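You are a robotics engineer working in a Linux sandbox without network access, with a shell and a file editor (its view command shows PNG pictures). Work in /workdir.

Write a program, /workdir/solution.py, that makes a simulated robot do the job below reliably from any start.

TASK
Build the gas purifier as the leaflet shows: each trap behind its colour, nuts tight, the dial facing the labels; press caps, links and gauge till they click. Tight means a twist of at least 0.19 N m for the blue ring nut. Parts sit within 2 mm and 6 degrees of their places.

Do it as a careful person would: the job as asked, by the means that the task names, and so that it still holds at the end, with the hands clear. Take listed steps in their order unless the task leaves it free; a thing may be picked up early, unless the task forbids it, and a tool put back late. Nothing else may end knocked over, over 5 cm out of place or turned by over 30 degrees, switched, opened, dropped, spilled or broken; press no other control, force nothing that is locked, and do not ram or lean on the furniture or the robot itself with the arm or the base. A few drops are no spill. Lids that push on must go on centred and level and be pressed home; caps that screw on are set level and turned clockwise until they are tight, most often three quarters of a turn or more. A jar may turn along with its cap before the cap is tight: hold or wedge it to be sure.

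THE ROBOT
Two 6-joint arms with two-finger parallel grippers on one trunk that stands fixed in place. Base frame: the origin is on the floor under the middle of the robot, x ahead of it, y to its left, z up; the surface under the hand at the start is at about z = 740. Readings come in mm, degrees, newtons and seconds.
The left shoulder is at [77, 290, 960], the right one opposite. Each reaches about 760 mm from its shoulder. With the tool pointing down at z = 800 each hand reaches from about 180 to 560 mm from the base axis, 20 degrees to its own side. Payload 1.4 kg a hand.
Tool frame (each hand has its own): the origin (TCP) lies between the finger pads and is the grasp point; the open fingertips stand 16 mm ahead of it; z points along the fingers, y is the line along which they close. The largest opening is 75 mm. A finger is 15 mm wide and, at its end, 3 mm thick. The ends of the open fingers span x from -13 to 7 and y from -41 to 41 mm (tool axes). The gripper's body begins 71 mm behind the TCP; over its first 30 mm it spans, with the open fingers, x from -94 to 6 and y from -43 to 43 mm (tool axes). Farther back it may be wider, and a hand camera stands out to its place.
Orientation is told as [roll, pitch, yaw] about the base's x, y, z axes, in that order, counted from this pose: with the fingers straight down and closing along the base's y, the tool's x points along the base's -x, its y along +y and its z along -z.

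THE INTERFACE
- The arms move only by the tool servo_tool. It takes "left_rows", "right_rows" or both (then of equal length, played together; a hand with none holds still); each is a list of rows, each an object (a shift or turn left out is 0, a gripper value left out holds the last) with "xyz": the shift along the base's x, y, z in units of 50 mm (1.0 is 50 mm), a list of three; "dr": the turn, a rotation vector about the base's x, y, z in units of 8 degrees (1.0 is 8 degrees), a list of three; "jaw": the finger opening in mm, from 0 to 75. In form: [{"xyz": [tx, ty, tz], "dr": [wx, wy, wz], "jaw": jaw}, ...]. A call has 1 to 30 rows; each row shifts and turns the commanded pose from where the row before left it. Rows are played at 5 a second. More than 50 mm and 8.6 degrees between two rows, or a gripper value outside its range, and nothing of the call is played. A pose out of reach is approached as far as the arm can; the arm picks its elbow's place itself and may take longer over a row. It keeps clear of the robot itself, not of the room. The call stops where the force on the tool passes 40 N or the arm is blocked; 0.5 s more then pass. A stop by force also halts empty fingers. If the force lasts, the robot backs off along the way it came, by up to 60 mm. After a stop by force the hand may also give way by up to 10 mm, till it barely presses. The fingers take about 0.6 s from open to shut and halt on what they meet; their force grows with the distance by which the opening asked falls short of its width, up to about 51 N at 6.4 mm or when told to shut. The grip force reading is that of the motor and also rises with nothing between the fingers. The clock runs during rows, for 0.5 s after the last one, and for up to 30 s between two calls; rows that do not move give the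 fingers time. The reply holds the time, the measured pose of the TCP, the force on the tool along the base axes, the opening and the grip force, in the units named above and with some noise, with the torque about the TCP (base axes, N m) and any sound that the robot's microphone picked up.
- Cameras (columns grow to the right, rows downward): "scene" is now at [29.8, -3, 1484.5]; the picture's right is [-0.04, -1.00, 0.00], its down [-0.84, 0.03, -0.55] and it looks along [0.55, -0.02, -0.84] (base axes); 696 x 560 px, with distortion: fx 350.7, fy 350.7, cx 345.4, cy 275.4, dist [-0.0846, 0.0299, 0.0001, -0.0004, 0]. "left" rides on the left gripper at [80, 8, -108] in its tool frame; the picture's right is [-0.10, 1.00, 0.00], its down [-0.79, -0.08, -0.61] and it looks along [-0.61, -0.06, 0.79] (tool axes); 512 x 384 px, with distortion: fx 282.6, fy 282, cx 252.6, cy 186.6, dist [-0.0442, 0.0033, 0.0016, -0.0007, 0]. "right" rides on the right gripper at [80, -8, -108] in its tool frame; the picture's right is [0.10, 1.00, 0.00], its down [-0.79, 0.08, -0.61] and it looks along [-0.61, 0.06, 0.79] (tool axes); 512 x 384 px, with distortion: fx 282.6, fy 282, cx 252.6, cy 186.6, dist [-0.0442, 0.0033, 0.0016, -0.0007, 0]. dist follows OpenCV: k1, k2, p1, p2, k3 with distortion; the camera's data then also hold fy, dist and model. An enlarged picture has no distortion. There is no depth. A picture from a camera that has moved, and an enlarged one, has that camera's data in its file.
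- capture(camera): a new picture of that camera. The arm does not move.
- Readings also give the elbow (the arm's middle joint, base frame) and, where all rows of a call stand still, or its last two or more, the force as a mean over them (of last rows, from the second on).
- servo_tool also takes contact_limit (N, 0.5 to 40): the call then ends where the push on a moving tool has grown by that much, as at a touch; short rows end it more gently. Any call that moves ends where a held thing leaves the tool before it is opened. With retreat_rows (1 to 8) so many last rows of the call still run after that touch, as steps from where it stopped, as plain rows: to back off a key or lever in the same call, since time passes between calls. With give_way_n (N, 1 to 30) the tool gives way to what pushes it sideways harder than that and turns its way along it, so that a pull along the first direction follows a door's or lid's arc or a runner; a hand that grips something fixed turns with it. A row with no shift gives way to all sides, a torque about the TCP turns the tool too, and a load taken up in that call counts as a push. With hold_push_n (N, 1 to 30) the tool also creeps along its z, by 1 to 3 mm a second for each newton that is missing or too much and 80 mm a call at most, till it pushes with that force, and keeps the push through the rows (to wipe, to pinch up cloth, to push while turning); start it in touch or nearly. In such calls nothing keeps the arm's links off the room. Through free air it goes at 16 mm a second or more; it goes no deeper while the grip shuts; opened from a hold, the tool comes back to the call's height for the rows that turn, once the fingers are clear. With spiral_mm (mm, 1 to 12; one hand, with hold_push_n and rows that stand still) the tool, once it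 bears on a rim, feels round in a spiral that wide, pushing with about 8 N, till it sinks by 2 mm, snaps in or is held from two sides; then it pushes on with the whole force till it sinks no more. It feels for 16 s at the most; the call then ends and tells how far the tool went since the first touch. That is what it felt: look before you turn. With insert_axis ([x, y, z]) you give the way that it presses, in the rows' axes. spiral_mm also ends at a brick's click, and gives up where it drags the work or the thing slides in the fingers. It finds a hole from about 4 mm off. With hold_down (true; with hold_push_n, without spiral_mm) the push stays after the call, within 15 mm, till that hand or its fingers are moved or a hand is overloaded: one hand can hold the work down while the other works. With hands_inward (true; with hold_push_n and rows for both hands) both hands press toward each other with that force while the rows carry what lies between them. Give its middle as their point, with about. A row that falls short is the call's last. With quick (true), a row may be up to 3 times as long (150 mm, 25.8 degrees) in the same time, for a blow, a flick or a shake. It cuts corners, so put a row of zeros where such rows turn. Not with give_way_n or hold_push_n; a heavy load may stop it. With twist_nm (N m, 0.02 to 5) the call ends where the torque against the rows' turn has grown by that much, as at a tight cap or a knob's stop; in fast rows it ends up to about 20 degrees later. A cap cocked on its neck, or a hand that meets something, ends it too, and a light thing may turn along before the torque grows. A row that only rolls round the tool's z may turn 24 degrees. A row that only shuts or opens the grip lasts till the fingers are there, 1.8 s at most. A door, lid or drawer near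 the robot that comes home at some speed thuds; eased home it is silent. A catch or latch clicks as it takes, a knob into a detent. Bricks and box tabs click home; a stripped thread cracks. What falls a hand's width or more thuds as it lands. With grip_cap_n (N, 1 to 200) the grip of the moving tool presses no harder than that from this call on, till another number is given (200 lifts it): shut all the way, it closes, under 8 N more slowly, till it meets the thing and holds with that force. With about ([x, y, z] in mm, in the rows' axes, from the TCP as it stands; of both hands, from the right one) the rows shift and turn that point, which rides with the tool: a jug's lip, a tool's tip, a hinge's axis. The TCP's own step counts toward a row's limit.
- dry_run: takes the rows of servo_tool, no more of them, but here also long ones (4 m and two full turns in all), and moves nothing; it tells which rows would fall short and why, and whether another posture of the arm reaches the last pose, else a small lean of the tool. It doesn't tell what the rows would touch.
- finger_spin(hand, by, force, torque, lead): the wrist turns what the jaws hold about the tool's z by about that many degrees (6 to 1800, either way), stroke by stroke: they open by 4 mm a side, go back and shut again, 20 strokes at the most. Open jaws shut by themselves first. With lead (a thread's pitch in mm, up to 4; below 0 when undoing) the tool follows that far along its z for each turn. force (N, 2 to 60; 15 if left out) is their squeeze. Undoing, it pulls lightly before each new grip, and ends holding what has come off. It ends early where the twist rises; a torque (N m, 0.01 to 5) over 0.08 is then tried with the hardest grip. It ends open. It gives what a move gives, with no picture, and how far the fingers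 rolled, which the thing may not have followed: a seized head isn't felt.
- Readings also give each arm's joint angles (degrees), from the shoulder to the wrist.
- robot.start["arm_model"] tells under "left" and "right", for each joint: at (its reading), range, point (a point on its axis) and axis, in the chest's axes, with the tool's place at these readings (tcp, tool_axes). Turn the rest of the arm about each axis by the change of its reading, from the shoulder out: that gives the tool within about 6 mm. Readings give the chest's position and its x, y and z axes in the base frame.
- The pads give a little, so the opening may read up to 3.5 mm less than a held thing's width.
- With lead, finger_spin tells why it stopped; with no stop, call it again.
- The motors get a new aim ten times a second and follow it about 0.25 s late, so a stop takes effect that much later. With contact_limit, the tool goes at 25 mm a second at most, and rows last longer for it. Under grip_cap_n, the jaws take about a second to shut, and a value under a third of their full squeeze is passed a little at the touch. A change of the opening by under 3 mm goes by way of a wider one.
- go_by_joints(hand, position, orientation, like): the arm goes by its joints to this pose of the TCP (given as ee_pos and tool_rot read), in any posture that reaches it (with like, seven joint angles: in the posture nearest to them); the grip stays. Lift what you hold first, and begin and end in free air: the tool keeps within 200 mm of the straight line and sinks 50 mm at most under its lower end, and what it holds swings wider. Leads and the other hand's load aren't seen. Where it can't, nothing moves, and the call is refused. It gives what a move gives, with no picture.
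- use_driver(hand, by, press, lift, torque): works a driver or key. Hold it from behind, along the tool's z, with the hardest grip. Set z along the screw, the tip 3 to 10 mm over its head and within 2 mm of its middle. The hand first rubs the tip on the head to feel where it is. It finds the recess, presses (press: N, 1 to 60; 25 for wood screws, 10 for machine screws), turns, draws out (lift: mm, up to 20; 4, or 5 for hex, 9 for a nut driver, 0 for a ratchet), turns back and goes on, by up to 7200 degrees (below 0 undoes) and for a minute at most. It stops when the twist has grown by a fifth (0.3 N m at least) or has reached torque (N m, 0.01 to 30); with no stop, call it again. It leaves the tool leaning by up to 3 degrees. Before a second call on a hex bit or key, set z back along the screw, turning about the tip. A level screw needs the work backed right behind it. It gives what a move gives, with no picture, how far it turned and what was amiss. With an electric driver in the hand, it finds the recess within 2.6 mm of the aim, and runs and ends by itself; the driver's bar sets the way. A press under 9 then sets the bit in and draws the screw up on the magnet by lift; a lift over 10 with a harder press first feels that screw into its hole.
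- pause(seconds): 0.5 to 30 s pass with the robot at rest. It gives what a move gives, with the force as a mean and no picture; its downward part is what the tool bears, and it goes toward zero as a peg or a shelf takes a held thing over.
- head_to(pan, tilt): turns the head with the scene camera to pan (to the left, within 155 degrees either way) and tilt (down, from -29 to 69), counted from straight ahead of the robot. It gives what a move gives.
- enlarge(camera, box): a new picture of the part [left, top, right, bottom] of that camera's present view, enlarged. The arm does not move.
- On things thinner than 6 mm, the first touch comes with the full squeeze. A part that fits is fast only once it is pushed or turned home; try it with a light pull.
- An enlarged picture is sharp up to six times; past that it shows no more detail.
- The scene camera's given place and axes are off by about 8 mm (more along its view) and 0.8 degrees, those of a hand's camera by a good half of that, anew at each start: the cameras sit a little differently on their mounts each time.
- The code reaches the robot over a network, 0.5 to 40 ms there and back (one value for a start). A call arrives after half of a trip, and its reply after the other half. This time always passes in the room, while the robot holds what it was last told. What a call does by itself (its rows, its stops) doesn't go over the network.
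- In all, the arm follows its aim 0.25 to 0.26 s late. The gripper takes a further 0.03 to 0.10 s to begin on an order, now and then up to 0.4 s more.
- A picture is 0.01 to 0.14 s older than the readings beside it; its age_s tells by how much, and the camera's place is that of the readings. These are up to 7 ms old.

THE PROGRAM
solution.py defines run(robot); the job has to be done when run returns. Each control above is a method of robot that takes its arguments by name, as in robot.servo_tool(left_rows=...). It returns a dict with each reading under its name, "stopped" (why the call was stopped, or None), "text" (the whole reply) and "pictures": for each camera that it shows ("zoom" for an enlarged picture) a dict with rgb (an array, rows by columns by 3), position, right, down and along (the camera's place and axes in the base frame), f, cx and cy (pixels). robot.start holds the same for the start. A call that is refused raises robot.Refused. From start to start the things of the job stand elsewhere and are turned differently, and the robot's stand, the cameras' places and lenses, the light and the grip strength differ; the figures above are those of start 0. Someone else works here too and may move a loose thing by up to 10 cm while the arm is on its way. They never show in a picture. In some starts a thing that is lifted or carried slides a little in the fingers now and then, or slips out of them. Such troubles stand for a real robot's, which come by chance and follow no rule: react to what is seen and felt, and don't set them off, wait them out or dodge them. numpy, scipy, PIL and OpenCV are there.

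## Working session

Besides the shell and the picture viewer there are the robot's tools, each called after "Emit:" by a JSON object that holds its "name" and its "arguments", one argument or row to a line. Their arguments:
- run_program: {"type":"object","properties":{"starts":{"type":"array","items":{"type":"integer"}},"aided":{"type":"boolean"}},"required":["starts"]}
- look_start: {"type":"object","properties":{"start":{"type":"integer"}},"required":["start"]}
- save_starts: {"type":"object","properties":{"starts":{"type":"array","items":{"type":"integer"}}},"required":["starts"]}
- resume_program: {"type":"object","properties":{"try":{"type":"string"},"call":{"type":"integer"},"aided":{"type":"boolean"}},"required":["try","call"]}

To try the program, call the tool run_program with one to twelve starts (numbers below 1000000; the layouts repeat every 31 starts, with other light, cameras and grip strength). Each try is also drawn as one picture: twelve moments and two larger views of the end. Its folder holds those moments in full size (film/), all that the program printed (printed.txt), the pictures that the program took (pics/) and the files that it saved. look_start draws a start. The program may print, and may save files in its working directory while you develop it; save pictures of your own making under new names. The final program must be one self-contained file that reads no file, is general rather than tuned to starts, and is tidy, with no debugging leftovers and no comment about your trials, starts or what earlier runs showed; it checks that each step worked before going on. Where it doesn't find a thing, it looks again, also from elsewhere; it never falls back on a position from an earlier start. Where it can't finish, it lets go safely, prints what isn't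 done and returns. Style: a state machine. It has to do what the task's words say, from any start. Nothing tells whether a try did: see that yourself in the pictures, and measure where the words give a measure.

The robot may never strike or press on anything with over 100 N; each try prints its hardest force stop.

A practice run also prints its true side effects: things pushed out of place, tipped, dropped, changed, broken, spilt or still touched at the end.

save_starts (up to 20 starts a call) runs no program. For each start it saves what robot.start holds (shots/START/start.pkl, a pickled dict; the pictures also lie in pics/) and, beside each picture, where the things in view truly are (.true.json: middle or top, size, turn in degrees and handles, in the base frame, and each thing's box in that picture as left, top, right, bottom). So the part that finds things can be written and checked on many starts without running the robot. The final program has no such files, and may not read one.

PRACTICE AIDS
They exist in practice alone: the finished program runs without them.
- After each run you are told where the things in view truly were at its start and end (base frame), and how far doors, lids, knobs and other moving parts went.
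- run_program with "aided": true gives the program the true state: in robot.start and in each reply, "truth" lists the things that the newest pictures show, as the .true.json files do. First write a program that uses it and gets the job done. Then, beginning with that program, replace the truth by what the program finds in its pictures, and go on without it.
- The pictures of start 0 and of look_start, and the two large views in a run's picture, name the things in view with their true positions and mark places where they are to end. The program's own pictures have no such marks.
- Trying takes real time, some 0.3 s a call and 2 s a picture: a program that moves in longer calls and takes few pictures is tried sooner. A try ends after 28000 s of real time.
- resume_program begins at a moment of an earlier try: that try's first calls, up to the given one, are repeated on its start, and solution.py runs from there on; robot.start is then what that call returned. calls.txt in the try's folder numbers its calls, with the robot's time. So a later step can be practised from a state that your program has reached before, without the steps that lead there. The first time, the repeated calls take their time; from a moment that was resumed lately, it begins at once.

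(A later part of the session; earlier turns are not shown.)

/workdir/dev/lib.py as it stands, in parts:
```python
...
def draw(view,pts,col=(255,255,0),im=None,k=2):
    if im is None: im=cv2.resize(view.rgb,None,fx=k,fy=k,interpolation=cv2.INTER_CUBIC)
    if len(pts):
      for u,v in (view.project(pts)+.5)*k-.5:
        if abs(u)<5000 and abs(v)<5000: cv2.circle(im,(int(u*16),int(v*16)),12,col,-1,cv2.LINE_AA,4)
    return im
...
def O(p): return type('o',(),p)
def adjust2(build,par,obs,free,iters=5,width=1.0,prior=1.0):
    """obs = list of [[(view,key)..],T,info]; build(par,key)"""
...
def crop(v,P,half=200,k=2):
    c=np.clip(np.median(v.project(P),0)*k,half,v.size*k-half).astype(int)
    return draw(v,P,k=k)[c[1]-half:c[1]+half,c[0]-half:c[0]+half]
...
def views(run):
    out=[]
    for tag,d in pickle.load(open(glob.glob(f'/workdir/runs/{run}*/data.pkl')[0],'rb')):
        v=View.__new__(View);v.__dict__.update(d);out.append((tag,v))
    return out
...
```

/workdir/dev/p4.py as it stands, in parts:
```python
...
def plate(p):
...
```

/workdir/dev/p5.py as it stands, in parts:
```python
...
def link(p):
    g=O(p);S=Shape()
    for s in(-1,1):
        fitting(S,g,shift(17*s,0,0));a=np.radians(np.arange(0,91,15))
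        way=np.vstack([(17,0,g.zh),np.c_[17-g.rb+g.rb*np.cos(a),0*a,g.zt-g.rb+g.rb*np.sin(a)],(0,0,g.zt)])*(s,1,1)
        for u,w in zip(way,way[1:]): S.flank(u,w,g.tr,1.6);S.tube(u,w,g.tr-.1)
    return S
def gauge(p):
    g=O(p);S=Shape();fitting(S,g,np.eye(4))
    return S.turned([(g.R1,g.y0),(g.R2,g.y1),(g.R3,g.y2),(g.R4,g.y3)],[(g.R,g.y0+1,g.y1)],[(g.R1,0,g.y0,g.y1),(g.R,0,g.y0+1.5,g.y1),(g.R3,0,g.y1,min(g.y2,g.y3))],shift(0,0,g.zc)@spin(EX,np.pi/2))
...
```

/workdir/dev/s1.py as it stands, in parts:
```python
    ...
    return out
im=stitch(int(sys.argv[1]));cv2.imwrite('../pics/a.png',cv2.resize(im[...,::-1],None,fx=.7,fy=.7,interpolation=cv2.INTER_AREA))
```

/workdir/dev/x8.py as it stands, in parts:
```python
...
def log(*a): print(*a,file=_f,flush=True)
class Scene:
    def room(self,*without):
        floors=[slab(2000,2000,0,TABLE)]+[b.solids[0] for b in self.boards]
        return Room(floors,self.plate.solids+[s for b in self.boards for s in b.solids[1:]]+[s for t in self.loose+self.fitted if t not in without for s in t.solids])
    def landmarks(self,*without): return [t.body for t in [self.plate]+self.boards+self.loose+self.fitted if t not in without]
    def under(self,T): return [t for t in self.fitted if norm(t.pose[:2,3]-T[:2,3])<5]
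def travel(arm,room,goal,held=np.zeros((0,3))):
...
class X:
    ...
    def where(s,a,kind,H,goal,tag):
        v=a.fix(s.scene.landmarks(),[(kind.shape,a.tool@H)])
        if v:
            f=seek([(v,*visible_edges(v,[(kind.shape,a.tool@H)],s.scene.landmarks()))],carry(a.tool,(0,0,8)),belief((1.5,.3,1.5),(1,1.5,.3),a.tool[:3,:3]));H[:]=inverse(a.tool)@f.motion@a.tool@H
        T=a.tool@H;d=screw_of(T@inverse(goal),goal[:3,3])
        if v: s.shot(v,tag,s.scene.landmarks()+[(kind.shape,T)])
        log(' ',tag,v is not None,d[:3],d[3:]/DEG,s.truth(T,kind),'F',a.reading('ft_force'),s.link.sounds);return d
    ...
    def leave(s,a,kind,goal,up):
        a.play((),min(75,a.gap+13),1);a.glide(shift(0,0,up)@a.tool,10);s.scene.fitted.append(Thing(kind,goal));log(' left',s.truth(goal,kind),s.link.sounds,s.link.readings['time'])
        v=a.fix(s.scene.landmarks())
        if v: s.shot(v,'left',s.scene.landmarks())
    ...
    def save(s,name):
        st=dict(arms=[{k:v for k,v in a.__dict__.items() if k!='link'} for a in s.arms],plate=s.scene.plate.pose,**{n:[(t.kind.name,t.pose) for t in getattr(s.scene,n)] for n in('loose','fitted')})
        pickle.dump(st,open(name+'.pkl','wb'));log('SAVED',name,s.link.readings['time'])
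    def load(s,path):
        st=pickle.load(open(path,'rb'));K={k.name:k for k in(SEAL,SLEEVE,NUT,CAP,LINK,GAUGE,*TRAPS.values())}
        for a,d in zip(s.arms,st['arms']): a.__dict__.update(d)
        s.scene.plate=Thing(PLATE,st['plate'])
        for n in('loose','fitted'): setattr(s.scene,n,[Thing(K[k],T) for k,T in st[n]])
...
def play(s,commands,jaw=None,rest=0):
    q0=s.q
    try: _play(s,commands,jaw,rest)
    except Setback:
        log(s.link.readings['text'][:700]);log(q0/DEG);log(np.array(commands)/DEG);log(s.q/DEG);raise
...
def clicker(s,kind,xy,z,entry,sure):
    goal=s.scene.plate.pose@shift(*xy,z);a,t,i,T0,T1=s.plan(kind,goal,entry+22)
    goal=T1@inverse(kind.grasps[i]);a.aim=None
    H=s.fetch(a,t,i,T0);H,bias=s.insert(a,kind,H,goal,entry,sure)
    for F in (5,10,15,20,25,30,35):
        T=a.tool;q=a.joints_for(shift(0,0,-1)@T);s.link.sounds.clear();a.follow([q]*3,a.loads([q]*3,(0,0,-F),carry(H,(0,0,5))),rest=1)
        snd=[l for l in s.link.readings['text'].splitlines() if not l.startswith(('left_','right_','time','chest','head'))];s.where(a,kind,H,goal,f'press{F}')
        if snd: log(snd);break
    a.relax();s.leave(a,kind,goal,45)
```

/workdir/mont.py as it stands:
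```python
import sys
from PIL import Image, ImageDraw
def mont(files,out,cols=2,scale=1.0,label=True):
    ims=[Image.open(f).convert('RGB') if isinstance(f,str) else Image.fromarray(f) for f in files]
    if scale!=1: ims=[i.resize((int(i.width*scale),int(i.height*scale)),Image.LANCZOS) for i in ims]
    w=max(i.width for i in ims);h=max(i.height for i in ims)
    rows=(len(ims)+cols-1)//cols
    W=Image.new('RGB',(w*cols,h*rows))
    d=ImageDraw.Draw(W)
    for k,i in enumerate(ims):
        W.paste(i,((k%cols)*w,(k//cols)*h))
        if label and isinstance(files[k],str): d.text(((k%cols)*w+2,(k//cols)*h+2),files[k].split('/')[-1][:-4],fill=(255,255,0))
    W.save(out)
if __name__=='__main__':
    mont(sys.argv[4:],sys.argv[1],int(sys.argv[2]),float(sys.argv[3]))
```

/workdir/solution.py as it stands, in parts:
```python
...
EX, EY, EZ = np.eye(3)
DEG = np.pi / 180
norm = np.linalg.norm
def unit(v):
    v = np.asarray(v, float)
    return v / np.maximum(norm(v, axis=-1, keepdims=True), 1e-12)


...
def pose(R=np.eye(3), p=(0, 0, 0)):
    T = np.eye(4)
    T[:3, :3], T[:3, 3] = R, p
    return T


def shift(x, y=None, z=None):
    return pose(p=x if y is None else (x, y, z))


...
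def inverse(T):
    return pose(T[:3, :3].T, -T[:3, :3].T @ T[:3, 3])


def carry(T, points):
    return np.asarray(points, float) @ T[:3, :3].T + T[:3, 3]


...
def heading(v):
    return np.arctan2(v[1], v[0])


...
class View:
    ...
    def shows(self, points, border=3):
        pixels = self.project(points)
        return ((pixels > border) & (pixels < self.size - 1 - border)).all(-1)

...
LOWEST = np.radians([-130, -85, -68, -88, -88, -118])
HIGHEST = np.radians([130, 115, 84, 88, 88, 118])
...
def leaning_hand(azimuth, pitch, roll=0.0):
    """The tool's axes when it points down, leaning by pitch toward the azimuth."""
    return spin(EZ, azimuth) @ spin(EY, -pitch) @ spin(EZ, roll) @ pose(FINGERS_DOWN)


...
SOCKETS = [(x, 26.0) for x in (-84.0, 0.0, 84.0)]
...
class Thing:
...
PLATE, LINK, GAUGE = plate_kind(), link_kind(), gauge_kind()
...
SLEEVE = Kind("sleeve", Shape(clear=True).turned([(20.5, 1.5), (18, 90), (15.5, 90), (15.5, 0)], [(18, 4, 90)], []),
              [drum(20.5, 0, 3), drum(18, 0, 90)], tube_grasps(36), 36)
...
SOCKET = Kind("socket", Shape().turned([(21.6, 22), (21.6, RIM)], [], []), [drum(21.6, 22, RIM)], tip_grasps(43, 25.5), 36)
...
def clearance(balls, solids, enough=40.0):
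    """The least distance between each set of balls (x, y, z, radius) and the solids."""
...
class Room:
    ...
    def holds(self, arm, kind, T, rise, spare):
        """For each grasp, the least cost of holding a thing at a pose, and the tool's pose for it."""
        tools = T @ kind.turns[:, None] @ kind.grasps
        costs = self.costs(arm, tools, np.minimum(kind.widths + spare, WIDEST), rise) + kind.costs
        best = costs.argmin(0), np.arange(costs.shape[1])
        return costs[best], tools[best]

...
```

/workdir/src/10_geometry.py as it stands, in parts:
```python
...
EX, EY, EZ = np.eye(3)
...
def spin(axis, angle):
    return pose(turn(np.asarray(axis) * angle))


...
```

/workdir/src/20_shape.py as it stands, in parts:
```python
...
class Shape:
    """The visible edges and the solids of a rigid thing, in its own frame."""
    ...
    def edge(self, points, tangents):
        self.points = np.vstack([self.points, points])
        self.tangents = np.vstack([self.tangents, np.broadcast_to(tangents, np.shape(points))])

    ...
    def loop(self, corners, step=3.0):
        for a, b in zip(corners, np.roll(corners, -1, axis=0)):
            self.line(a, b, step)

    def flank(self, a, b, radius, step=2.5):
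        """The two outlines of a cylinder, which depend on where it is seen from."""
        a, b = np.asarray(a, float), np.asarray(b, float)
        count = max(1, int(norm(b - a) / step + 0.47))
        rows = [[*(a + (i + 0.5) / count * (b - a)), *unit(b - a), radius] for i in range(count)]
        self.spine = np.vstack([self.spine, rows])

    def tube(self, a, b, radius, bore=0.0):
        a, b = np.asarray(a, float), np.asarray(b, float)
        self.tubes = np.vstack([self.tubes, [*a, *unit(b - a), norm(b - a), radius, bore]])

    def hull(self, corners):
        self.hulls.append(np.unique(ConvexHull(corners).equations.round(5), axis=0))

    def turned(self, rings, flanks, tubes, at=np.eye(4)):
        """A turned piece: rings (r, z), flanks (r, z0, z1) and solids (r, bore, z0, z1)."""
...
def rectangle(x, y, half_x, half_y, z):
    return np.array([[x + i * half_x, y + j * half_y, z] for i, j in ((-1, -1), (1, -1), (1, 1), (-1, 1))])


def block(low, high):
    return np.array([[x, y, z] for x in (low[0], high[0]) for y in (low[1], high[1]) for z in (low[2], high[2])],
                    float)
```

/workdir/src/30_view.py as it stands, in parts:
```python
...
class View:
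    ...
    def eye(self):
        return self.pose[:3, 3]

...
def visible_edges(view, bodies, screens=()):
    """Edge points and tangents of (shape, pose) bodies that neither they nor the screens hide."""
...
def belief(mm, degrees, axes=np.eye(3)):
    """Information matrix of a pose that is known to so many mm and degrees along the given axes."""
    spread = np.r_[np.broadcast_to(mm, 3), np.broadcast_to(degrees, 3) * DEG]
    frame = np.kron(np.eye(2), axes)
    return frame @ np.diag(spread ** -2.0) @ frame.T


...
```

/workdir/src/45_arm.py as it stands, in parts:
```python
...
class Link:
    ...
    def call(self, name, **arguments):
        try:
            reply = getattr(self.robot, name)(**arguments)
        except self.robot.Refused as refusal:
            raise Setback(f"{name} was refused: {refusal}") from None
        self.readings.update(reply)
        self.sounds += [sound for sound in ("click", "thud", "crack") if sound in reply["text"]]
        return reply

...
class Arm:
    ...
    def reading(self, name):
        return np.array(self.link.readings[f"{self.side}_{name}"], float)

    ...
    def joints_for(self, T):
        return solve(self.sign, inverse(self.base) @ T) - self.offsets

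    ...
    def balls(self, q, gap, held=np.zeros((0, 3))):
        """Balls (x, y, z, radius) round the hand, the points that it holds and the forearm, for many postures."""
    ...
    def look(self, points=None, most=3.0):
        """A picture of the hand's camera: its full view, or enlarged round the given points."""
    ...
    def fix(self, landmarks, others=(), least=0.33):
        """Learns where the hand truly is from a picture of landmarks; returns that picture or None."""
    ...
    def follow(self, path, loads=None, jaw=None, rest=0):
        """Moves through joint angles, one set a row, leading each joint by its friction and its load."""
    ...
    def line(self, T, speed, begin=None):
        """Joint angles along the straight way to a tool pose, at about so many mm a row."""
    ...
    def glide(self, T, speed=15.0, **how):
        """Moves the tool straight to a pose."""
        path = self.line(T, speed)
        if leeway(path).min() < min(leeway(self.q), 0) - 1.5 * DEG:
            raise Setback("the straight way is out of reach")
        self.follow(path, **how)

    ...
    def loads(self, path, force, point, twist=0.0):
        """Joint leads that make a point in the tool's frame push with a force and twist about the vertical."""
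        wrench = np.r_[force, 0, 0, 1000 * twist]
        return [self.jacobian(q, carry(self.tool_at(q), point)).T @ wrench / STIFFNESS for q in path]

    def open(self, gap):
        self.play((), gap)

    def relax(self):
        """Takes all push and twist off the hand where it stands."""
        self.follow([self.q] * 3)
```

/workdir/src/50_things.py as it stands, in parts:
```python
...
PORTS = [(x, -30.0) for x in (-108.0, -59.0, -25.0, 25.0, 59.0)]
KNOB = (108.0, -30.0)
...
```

```bash
cd /workdir; grep -n "1127.5 s" runs/027_start9/calls.txt; python3 - <<'EOF'
p='src/45_arm.py';s=open(p).read()
s=s.replace('''[sound for sound in ("click", "thud", "crack") if sound in reply["text"]]''','''[line for line in reply["text"].splitlines() if line.startswith("heard")]''')
open(p,'w').write(s)
p='dev/x8.py';s=open(p).read()
a=s.index("    for F in (5,10")
s=s[:a]+'''    press(s,a,kind,H,goal)
def press(s,a,kind,H,goal):
    for F in (3,6,9,12,16,20,25,30):
        T=a.tool;q=a.joints_for(shift(0,0,-1)@T);s.link.sounds.clear();a.follow([q]*3,a.loads([q]*3,(0,0,-F),carry(H,(0,0,5))),rest=1)
        s.where(a,kind,H,goal,f'press{F}')
        if s.link.sounds: break
    a.relax();s.leave(a,kind,goal,45)
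def regrip(s,t):
    sc=s.scene;(c,T),a=min(((sc.room(t,*sc.under(t.pose)).holds(a,t.kind,t.pose,40,14),a) for a in s.arms),key=lambda x:x[0][0].min());i=c.argmin();T=T[i];a.aim=None
    for b in s.arms:
        if b is not a and norm(b.q-b.home)>.2: travel(b,sc.room(),b.home)
    travel(a,sc.room(),a.joints_for(shift(0,0,40)@T));a.open(t.kind.widths[i]+14);a.fix(sc.landmarks());a.glide(T,10,rest=1);a.play((),0,1);sc.fitted.remove(t);return a,inverse(a.tool)@t.pose
def photos(s,things):
    sc=s.scene;keep=[]
    for a in s.arms:
        for b in s.arms:
            if b is not a and norm(b.q-b.home)>.2: travel(b,sc.room(),b.home)
        a.open(75)
        for el,az,d in((62,0,220),(45,-35,190),(45,35,190),(25,0,180),(25,-40,190),(25,40,190),(40,0,170)):
            p=sc.plate.middle+50*EZ;az=heading(p-a.root)+az*DEG;el*=DEG;R=leaning_hand(az,np.pi/2-el-25*DEG)
            T=shift(p-d*np.array([np.cos(el)*np.cos(az),np.cos(el)*np.sin(az),-np.sin(el)])-carry(R,a.mount[:3,3]))@R
            for k in range(9):
                q=np.clip(a.joints_for(T),LOWEST+.08,HIGHEST-.08)
                if clearance(a.balls(q,75),sc.room().solids)>25: break
                T=shift(-15*np.array([np.cos(el)*np.cos(az),np.cos(el)*np.sin(az),-np.sin(el)]))@T
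            travel(a,sc.room(),q);a.play((),rest=3);v=a.fix(sc.landmarks())
            if v is None: continue
            keep.append(('wide',v))
            for t in things:
                if v.shows(t.middle,25): keep.append((t.kind.name,a.look(t.middle+1.3*(t.corners-t.middle))))
    for _,v in keep: v._tensor=None
    pickle.dump([(t,v.__dict__|{'screens':[]}) for t,v in keep],open('data.pkl','wb'))
'''
open(p,'w').write(s)
EOF
cat > dev/e8.py <<'EOF'
GYAW=-168;LIMIT=2
def body(robot):
    s=X(robot);s.load('/workdir/runs/027_start9/links.pkl');sc=s.scene
    cap,l1,l2=sc.fitted[-3:];cap.pose[2,3]=860.5
    for t in cap,l1:
        a,H=regrip(s,t);press(s,a,t.kind,H,t.pose)
    clicker(s,GAUGE,(-108,-30),23.5,9.5,3)
    s.save('gauge');photos(s,sc.fitted[-5:]+[t for t in sc.fitted if t.kind is SLEEVE][::2])
    t=Thing(SOCKET,sc.plate.pose@shift(*SOCKETS[0],0));sc.fitted.append(t)
    a=s.arms[1];c,T=sc.room(t).holds(a,SOCKET,t.pose,60,14);i=c.argmin();T=T[i];log(c)
    travel(a,sc.room(),a.joints_for(shift(0,0,110)@T));a.open(60);a.fix(sc.landmarks());a.glide(shift(0,0,25)@T,10,rest=1);a.fix(sc.landmarks());a.glide(T,10,rest=1);a.play((),0,1)
    path=a.line(shift(40,-110,0)@a.tool,4);a.follow(path,a.loads(path,7*unit((40,-110,0)),(0,0,13)),rest=2);log(a.reading('ft_force'));a.relax();a.open(60);a.glide(shift(0,0,110)@a.tool)
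EOF
cat src/[1-5]*.py dev/x8.py dev/e8.py > solution.py
```

```text
925:925 1127.5 s servo_tool
926:926 1127.5 s enlarge
```

Emit:
{"name": "resume_program", "arguments": {
  "try": "027_start9",
  "call": 926,
  "aided": true
}}

```text
start 9: the program ran to its end; ended at 1296 s after 231 calls; force stops 0; side effects: none; picture: runs/028_start9/film.png
truly, at the start (base frame, mm): purifier plate middle [413.0, 55.0, 763.0], turned -176.0 degrees; seal disc middle [403.0, 431.0, 757.0], turned -90.0 degrees; orange moisture trap middle [483.0, 279.0, 793.0], turned -90.0 degrees; clear guard sleeve middle [352.0, 511.0, 785.0], turned -5.0 degrees; seal disc middle [403.0, 355.0, 757.0], turned -90.0 degrees; green oxygen trap middle [464.0, 456.0, 793.0], turned -141.0 degrees; clear guard sleeve middle [609.0, 157.0, 785.0], turned 85.0 degrees; seal disc middle [403.0, 279.0, 757.0], turned -90.0 degrees; black hydrocarbon trap middle [483.0, 355.0, 793.0], turned -90.0 degrees; clear guard sleeve middle [318.0, 221.0, 785.0], turned -161.0 degrees; blue ring nut middle [407.0, -179.0, 757.0], turned -90.0 degrees; sleeve cap middle [645.0, -274.0, 747.0], turned 135.0 degrees; blue ring nut middle [407.0, -255.0, 757.0], turned -90.0 degrees; sleeve cap middle [299.0, -208.0, 747.0], turned -115.0 degrees; blue ring nut middle [407.0, -331.0, 757.0], turned -90.0 degrees; sleeve cap middle [530.0, -404.0, 747.0], turned -38.0 degrees
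truly, at the end (base frame, mm): purifier plate middle [435.0, -2.0, 763.0], turned 175.0 degrees; orange moisture trap middle [517.0, -34.0, 818.0], turned -132.0 degrees; clear guard sleeve middle [433.0, -27.0, 823.0], turned -86.0 degrees; green oxygen trap middle [433.0, -28.0, 818.0], turned 157.0 degrees; clear guard sleeve middle [517.0, -33.0, 823.0], turned 63.0 degrees; black hydrocarbon trap middle [349.0, -21.0, 818.0], turned 172.0 degrees; clear guard sleeve middle [349.0, -20.0, 823.0], turned -100.0 degrees; blue ring nut middle [422.0, -189.0, 757.0], turned -87.0 degrees; sleeve cap middle [645.0, -274.0, 747.0], turned 135.0 degrees; blue ring nut middle [433.0, -27.0, 777.0], turned -85.0 degrees; sleeve cap middle [299.0, -208.0, 747.0], turned -115.0 degrees; blue ring nut middle [407.0, -331.0, 757.0], turned -90.0 degrees; sleeve cap middle [433.0, -27.0, 866.0], turned 5.0 degrees; copper link middle [395.0, 32.0, 783.0], turned 176.0 degrees; copper link middle [479.0, 25.0, 783.0], turned 175.0 degrees; pressure gauge middle [545.0, 19.0, 793.0], turned 176.0 degrees
```

```bash
cd /workdir; ./L | sed 's/0\.0/.0/g;s/,//g' | cut -c1-190
```

```text
 press3 True [0.51 -1.17 -0.99] [-.06 -0.61 -0.29] (([-0.3 1.1 -0.]) 0 13.0) F [1.5 -0.7 5.5] []
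 press6 True [0.71 -0.99 -1.] [-.03 -0.66 -0.28] (([-0.5 0.9 -0.]) 0 13.0) F [0.5 -1.3 9.9] []
 press9 True [0.68 -0.9 -0.96] [.04 -0.6 -0.26] (([-0.4 0.8 -0.]) 0 13.0) F [-0.7 0.5 11.2] []
 press12 True [0.69 -0.82 -0.92] [.04 -0.52 -0.29] (([-0.4 0.8 -0.1]) 0 13.0) F [-0.3 0.1 14.8] []
 press16 True [0.58 -0.78 -0.91] [.01 -0.52 -0.29] (([-0.3 0.7 -0.1]) 0 13.0) F [0. 1.1 17.6] []
 press20 True [0.47 -0.7 -0.9] [-.03 -0.62 -0.27] (([-0.2 0.6 -0.1]) 0 13.0) F [0.3 0. 22.5] []
 press25 True [0.46 -0.7 -1.03] [-.03 -0.65 -0.27] (([-0.2 0.6 0.]) 0 13.0) F [0.2 0.3 28.2] []
 press30 True [0.43 -0.67 -1.18] [-.06 -0.63 -0.27] (([-0.2 0.6 0.2]) 0 13.0) F [-0.5 0.7 30.5] []
 left (([0.2 -0.1 -1.]) 0 13.0) [] 1158.3
 press3 True [1.26 -0.62 -2.06] [-0.41 0.42 0.5] (([-0.4 0.5 1.8]) 0 -176.0) F [0.3 -0.5 5.5] []
 press6 True [1.72 -1.14 -2.88] [-0.57 0.38 0.57] (([-0.9 0.9 2.6]) 0 -176.0) F [-0.2 0.5 7.8] []
 press9 True [1.54 -1.08 -2.78] [-0.52 0.52 0.57] (([-0.7 0.9 2.5]) 0 -176.0) F [0.4 -0.3 11.6] []
 press12 True [1.3 -1. -2.51] [-0.49 0.73 0.54] (([-0.6 0.8 2.2]) 0 -176.0) F [-0.4 0. 15.7] []
 press16 True [1.29 -0.96 -2.65] [-0.53 0.72 0.53] (([-0.6 0.8 2.4]) 0 -176.0) F [-0.3 -1. 19.9] []
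 press20 True [1.03 -0.88 -2.32] [-0.5 0.91 0.53] (([-0.4 0.7 2.]) 0 -176.0) F [0.1 -0.9 22.3] []
 press25 True [1.09 -0.75 -3.13] [-0.43 0.74 0.52] (([-0.4 0.6 2.9]) 0 -176.0) F [-0.6 -0.6 26.9] []
 press30 True [0.71 -0.69 -6.48] [-0.41 1.24 0.43] (([-0.2 0.5 6.2]) 0 -176.0) F [0.3 -0.3 31.4] []
 left (([1. 0. -0.3]) 0 -176.0) [] 1181.5
gauge plan 4.209390394028256 left [337. -293. 740.] 54 44.0
 fix True
 part 0.61 [-0.13 1.29 0.67]
 miss [-0.45 1.12 -4.2]
 gap 38.9
 in hand 0.5 183 [-0.33 0.2 0.37] [1.01 -2.98 0.19]
 hover True [-4.9 -1.98 27.94] [-2.55 0.9 -1.07] (([0.8 -1.9 -1.4]) 1 -177.0) F [0.4 -1. 0.2] []
 peck True [-2.46 1.98 12.19] [0.16 0.36 .06] (([1.6 -1.4 -1.6]) 3 -176.0) F [-0.2 0.1 -0.7] []
 peck True [-.09 -1.13 3.79] [-0.85 0.2 -.04] (([1.3 -1.8 -2.2]) 3 -176.0) F [-0.2 -0.6 -0.3] []
 press3 True [-.09 -1.07 0.86] [-1.32 0.16 .03] (([1.4 -2.1 -2.3]) 3 -175.0) F [-1.8 1.7 4.2] ['heard: snap']
 left (([0.4 -1.5 -1.4]) 0 -176.0) ['heard: snap'] 1208.2
SAVED gauge 1208.2
[3.95 3.3 2.78 inf inf inf inf inf inf inf inf 4.22 4.6]
[-7.4 14. 0.3]
Traceback (most recent call last):
 File "solution.py" line 1104 in run
 try: body(robot)
 ~~~~^^^^^^^
 File "solution.py" line 1182 in body
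 path=a.line(shift(40-1100)@a.tool4);a.follow(patha.loads(path7*unit((40-1100))(0013))rest=2);log(a.reading('ft_force'));a.relax();a.open(60);a.glide(shift(00110)@a.tool)
 ~~~~~~~^^^^^^^^^^^^^^^^^^^^^^^
 File "solution.py" line 722 in glide
 raise Setback("the straight way is out of reach")
<run_path>.Setback: the straight way is out of reach
```

```bash
cd /workdir/dev; cat > p6.py <<'EOF'
from lib import *
def merge(S,o,T):
    R=T[:3,:3];S.edge(carry(T,o.points),o.tangents@R.T)
    S.spine=np.vstack([S.spine,np.c_[carry(T,o.spine[:,:3]),o.spine[:,3:6]@R.T,o.spine[:,6:]]]);S.tubes=np.vstack([S.tubes,np.c_[carry(T,o.tubes[:,:3]),o.tubes[:,3:6]@R.T,o.tubes[:,6:]]])
    S.hulls+=[h@inverse(T) for h in o.hulls]
def ring(self,radius,z,at=np.eye(4)):
    a=np.arange(40)*2*np.pi/40;radial=np.c_[np.cos(a),np.sin(a),0*a];self.edge(carry(at,radius*radial+z*EZ),np.cross(EZ,radial)@at[:3,:3].T)
Shape.ring=ring
def fitting(S,g,at,hr,zh):
    a=np.radians(np.arange(30,390,60));lo,hi=(carry(at,np.c_[hr*np.cos(a),hr*np.sin(a),z+0*a]) for z in(10,zh))
    S.loop(lo,hr/3);S.loop(hi,hr/3);S.hull(np.vstack([lo,hi]))
    for p,q in zip(lo,hi): S.line(p,q,(zh-10)/5)
def build(p,key):
    g=O(p);S=Shape();S.loop(rectangle(0,0,g.hx,g.hy,22),8);S.hull(block((-g.hx,-g.hy,0),(g.hx,g.hy,22)))
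    for i,(x,y) in enumerate(SOCKETS):
        S.turned([(g.sro,g.sz),(g.sR,22)],[(g.sR,22,35)],[(g.sro-.1,0,22,g.sz)],shift(x,y,0));S.loop(rectangle(x,-56,g.lhx,g.lhy,22),4)
        at=shift(x+p[f'x{i}'],y+p[f'y{i}'],0)
        S.turned([(g.fr,g.fz),(g.ro,128),(g.ri,128)],[(g.rf,48,118)],[],at)
        S.turned([(g.tc,g.t1),(g.tc,g.t2),(g.tt,g.t3),(g.tr,g.t0)],[(g.tr,48,114)],[(g.tr,0,33,g.t1),(g.tc,0,g.t1,g.t2),(g.tt,0,g.t2,g.t3)],at)
    for x,y in PORTS: S.turned([(g.pr,g.pz),(g.pr,22)],[(g.pr,22,33)],[(g.pr,0,22,g.pz)],shift(x,y,0))
    S.turned([(g.kr,g.kz)],[],[(13.5,0,34,45.5),(9,0,22,34)],shift(*KNOB,0))
    for c in rectangle(0,0,g.cx,g.cy,0): S.ring(3,22,shift(c))
    S.turned([(g.nr,g.n0),(g.nt,g.n2),(g.nr,g.n1),(18.5,g.n2)],[(g.nf,29,43)],[(g.nr,0,g.n0,g.n1),(g.nt,0,g.n1,g.n2)],shift(0,26,0))
    S.turned([(g.cr,g.c0),(g.ct,g.c2),(g.cr,g.c1)],[(g.cf,121,130)],[(g.cr,0,g.c0,g.c1),(g.ct,0,g.c1,g.c2)],shift(g.cxx,26+g.cyy,0))
    for c in(-42,42):
      for s in(-1,1):
        fitting(S,g,shift(c+17*s,-30,g.lz),g.hr,g.zh);a=np.radians(np.arange(0,91,15))
        way=np.vstack([(17,0,g.zh),np.c_[17-g.rb+g.rb*np.cos(a),0*a,g.zt-g.rb+g.rb*np.sin(a)],(0,0,g.zt)])*(s,1,1)+(c,-30,g.lz)
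        for u,w in zip(way,way[1:]): S.flank(u,w,g.ltr,norm(u-w)/2);S.tube(u,w,g.ltr-.1)
    at=shift(-108,-30,g.gz)@spin(EZ,g.gyaw*DEG);fitting(S,g,at,g.ghr,g.gzh)
    S.turned([(g.R1,g.y0_),(g.R2,g.y1_),(g.R3,g.y2_),(g.R4,g.y3_)],[(g.R,-9,7)],[(g.R1,0,g.y0_,g.y1_),(g.R,0,g.y0_+1.5,g.y1_),(g.R3,0,g.y1_,min(g.y2_,g.y3_))],at@shift(0,0,g.zc)@spin(EX,np.pi/2))
    return S
par=dict(hx=134.4,hy=67.7,sro=21,sz=36,sR=21.6,lhx=31.8,lhy=7,x0=0,x1=0,x2=0,y0=0,y1=0,y2=0,fr=20.5,fz=40,ro=18,ri=15.5,rf=18,tc=15,t0=41.6,t1=115,t2=121,t3=123,tt=13,tr=14.75,pr=7,pz=33,kr=13,kz=46,cx=125.2,cy=58.1,
 nr=27.7,nf=27.8,nt=26.7,n0=27.5,n1=43.8,n2=45.5,cr=21.5,cf=21.5,ct=20.1,c0=119.7,c1=131.2,c2=132.7,cxx=0,cyy=0,lz=23.2,hr=6.4,zh=20,rb=9,zt=36.5,ltr=3.05,gz=23,gyaw=0,ghr=7.3,gzh=19,R=19.8,R1=18.3,R2=19.9,R3=19.9,R4=18,y0_=-11,y1_=7.7,y2_=11.7,y3_=11.7,zc=41)
P=pickle.load(open('../runs/028_start9/gauge.pkl','rb'))['plate'];obs=[]
for t,v in views('028'):
    if t=='wide': obs.append([[(v,0)],P,belief(5,2)])
    else: v.pose=obs[-1][0][0][0].pose;v.tag=t;obs[-1][0].append((v,0))
print(len(obs),sum(len(o[0]) for o in obs))
for w,n in((3,3),(1.6,3),(1,3)): adjust2(build,par,obs,list(par),n,w,1.5) if w==1 else exec("import io,contextlib\nwith contextlib.redirect_stdout(io.StringIO()): adjust2(build,par,obs,list(par),n,w,1.5)")
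S=build(par,0);ims=[]
for name,ks in(('gauge',(1,3,7,9)),('cap',(1,4)),('sleeve',(3,8)),('link',(7,))):
    L=[(v,o[1]) for o in obs for v,_ in o[0][1:] if v.tag==name]
    for k in ks: v,T=L[k%len(L)];ims.append(draw(v,visible_edges(v,[(S,T)])[0]))
mont(ims,'../pics/a.png',3,.5)
EOF
time python3 p6.py 2>&1 | tail -5 | sed 's/(0.0[0-9])//g'
```

```text
14 111
score 0.58 hx=133.07 hy=66.34 sro=21.65 sz=36.69 sR=21.74 lhx=31.96 lhy=6.90 x0=0.10 x1=0.16 x2=-0.37 y0=0.29 y1=0.09 y2=0.01 fr=20.39 fz=39.78 ro=17.61 ri=15.58 rf=17.65 tc=14.95 t0=41.69 t1=116.44 t2=122.10 t3=124.18 tt=13.01 tr=14.69 pr=7.13 pz=33.82 kr=12.97 kz=46.15 cx=124.63 cy=57.84 nr=28.24 nf=28.30 nt=27.04 n0=29.53 n1=45.24 n2=46.84 cr=21.44 cf=21.32 ct=20.05 c0=120.60 c1=131.80 c2=133.37 cxx=-0.29 cyy=0.41 lz=23.24(0.87) hr=6.45 zh=21.23(0.87) rb=8.91 zt=37.44(0.87) ltr=3.06 gz=23.79 gyaw=1.21 ghr=7.47 gzh=22.98(0.15) R=19.80 R1=18.47 R2=20.04 R3=20.01 R4=17.89 y0_=-10.91 y1_=7.97 y2_=11.94 y3_=11.98 zc=41.91
real	0m38.183s
user	0m33.512s
sys	0m4.389s
```

View /workdir/pics/a.png

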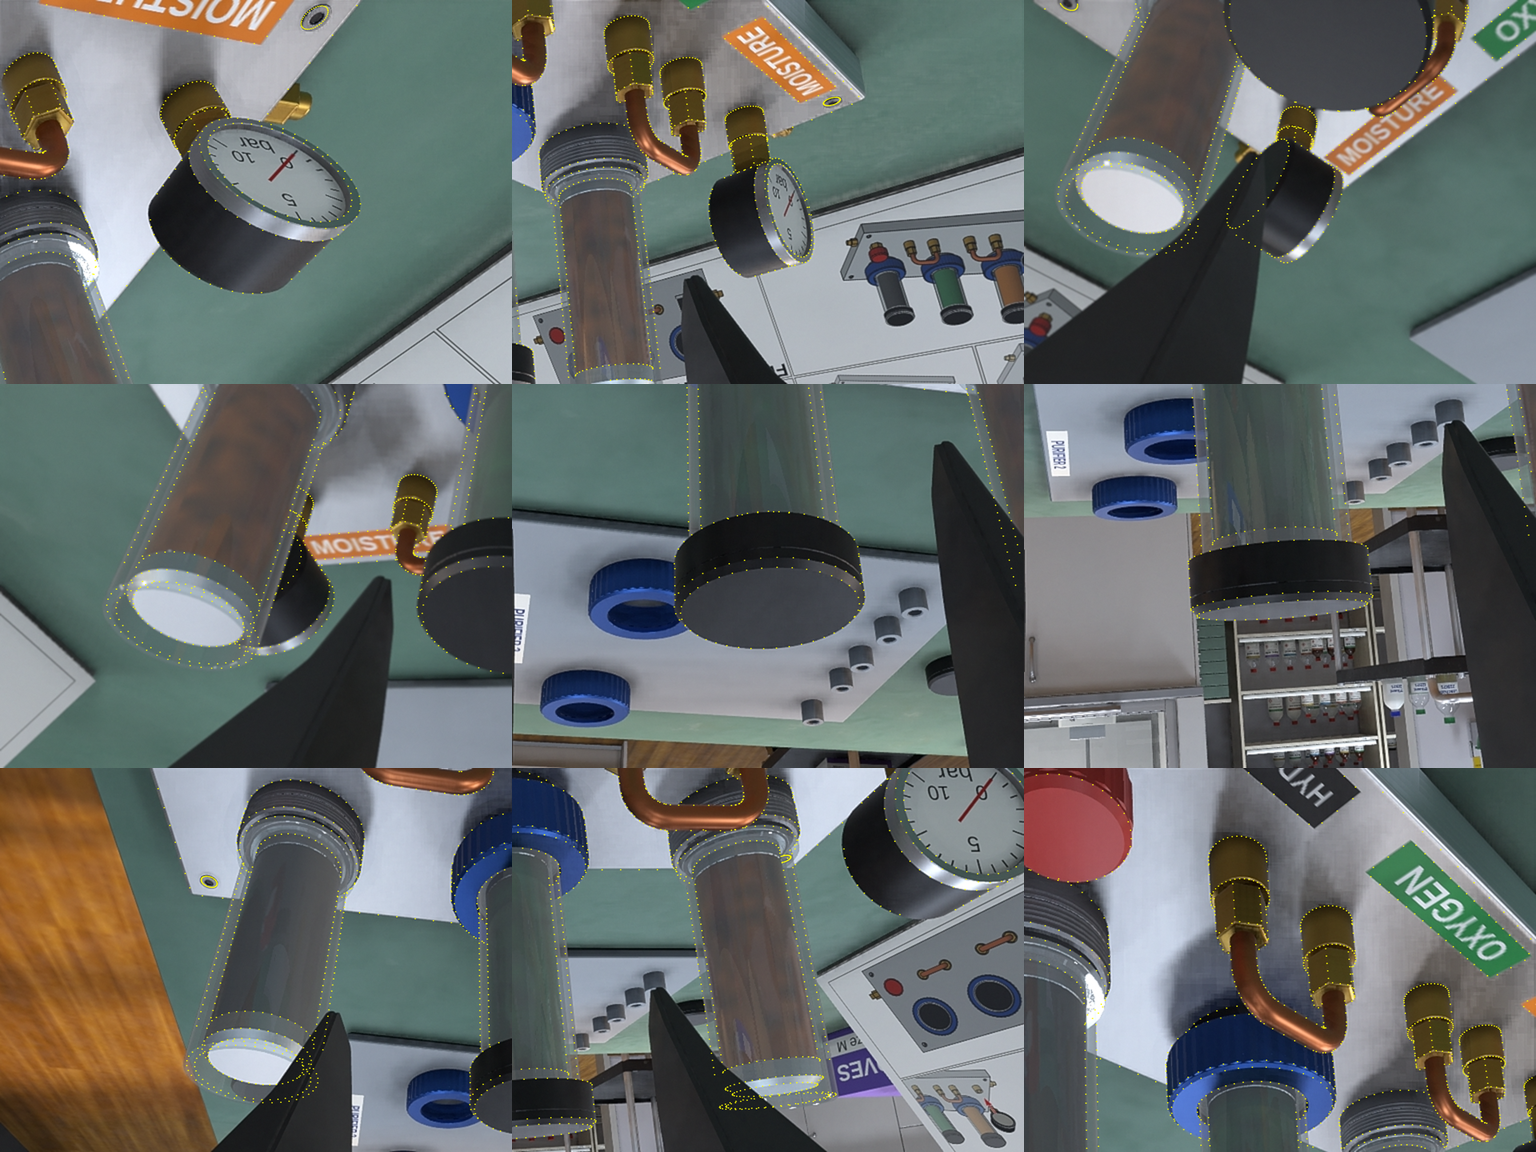

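```bash
cd /workdir/dev; python3 - <<'EOF'
s=open('p6.py').read()
s=s.replace("S.hull(block((-g.hx,-g.hy,0),(g.hx,g.hy,22)))","S.loop(rectangle(0,0,g.Hx,g.Hy,g.Hz),8);S.hull(np.vstack([rectangle(0,0,g.hx,g.hy,22),block((-g.Hx,-g.Hy,2),(g.Hx,g.Hy,g.Hz))]))")
s=s.replace("(g.ro,128),(g.ri,128)","(g.ro,g.st),(g.ri,g.st),(g.fr,g.fz2)")
s=s.replace("        at=shift(x+p[","""        if key:
            S.tubes=S.tubes[:-1];S.turned([(g.sri,g.sz),(g.sb,g.sfl),(g.sb,g.sz2),(g.pint,g.pinz),(g.pinr,g.sfl)],[(g.pinr,30,38)],[(g.sro-.1,g.sb+.1,27,g.sz2),(g.sro-.1,g.sri+.1,27,g.sz),(21.3,0,22,g.sfl),(g.pinr,0,g.sfl,g.pinz-1.2)],shift(x,y,0));continue
        at=shift(x+p[""")
s=s.replace("    S.turned([(g.nr,g.n0)","""    if key:
        for x,y in PORTS: S.ring(g.pri,g.pz,shift(x,y,0))
        return S
    S.turned([(g.nr,g.n0)""")
s=s.replace("P=pickle.load","""par.update({k:float(v) for k,v in(x.split('=') for x in 'hx=133.07 hy=66.34 Hx=135 Hy=68 Hz=20.3 st=128.5 fz=39 fz2=41.5 sri=19.5 sb=18.5 sfl=28.7 sz2=35.5 pint=3 pinz=41 pinr=4.1 pri=4.2 sro=21.65 sz=36.69 sR=21.74 fr=20.39 ro=17.61 ri=15.58 rf=17.65 t1=116.44 t2=122.10 t3=124.18 pz=33.82 kz=46.15 cx=124.63 cy=57.84 nr=28.24 nf=28.30 nt=27.04 n0=29.53 n1=45.24 n2=46.84 cf=21.32 c0=120.60 c1=131.80 c2=133.37 lz=24 zh=20.5 zt=36.7 gz=23.79 gyaw=1.21 ghr=7.47 gzh=22.98 zc=41.91'.split())})
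P=pickle.load""")
s=s.replace("print(len(obs)","""for t,v in views('016'):
    if t=='plate': obs.append([[(v,1)],P,belief(5,2)])
print(len(obs)""").replace("((3,3),(1.6,3),(1,3))","((2,3),(1,5))")
s=s[:s.index("S=build(par,0)")]+"""ims=[crop(o[0][0][0],visible_edges(o[0][0][0],[(build(par,1),o[1])])[0],380) for o in obs[-3:]];mont(ims,'../pics/a.png',3,.65)
"""
open('p6.py','w').write(s)
EOF
time python3 p6.py 2>&1 | tail -5 | sed 's/(0.0[0-9])//g'
```

```text
25 122
score 0.631 hx=133.42 hy=66.54 sro=21.66 sz=37.02 sR=21.65 lhx=31.95 lhy=6.92 x0=0.14 x1=0.16 x2=-0.30 y0=0.25 y1=0.12 y2=0.06 fr=20.34 fz=40.09 ro=17.24 ri=15.54 rf=17.66 tc=14.94 t0=42.09 t1=117.07 t2=122.77 t3=124.85 tt=13.01 tr=14.71 pr=7.10 pz=33.96 kr=12.98 kz=46.39 cx=124.86 cy=57.91 nr=28.24 nf=28.31 nt=27.05 n0=29.86 n1=45.62 n2=47.23 cr=21.42 cf=21.32 ct=20.03 c0=121.19 c1=132.42 c2=133.97 cxx=-0.31 cyy=0.33 lz=23.77(0.87) hr=6.46 zh=20.97(0.87) rb=8.88 zt=37.20(0.87) ltr=3.07 gz=24.04 gyaw=1.15 ghr=7.46 gzh=22.93(0.15) R=19.81 R1=18.45 R2=20.04 R3=20.03 R4=17.91 y0_=-10.88 y1_=8.02 y2_=11.99 y3_=12.04 zc=41.95 Hx=133.95 Hy=67.22 Hz=20.59 st=129.68 fz2=42.15 sri=18.86 sb=18.80 sfl=29.73 sz2=36.51 pint=3.43 pinz=39.80 pinr=3.97 pri=4.40
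real	0m38.156s
user	0m34.605s
sys	0m3.467s
```

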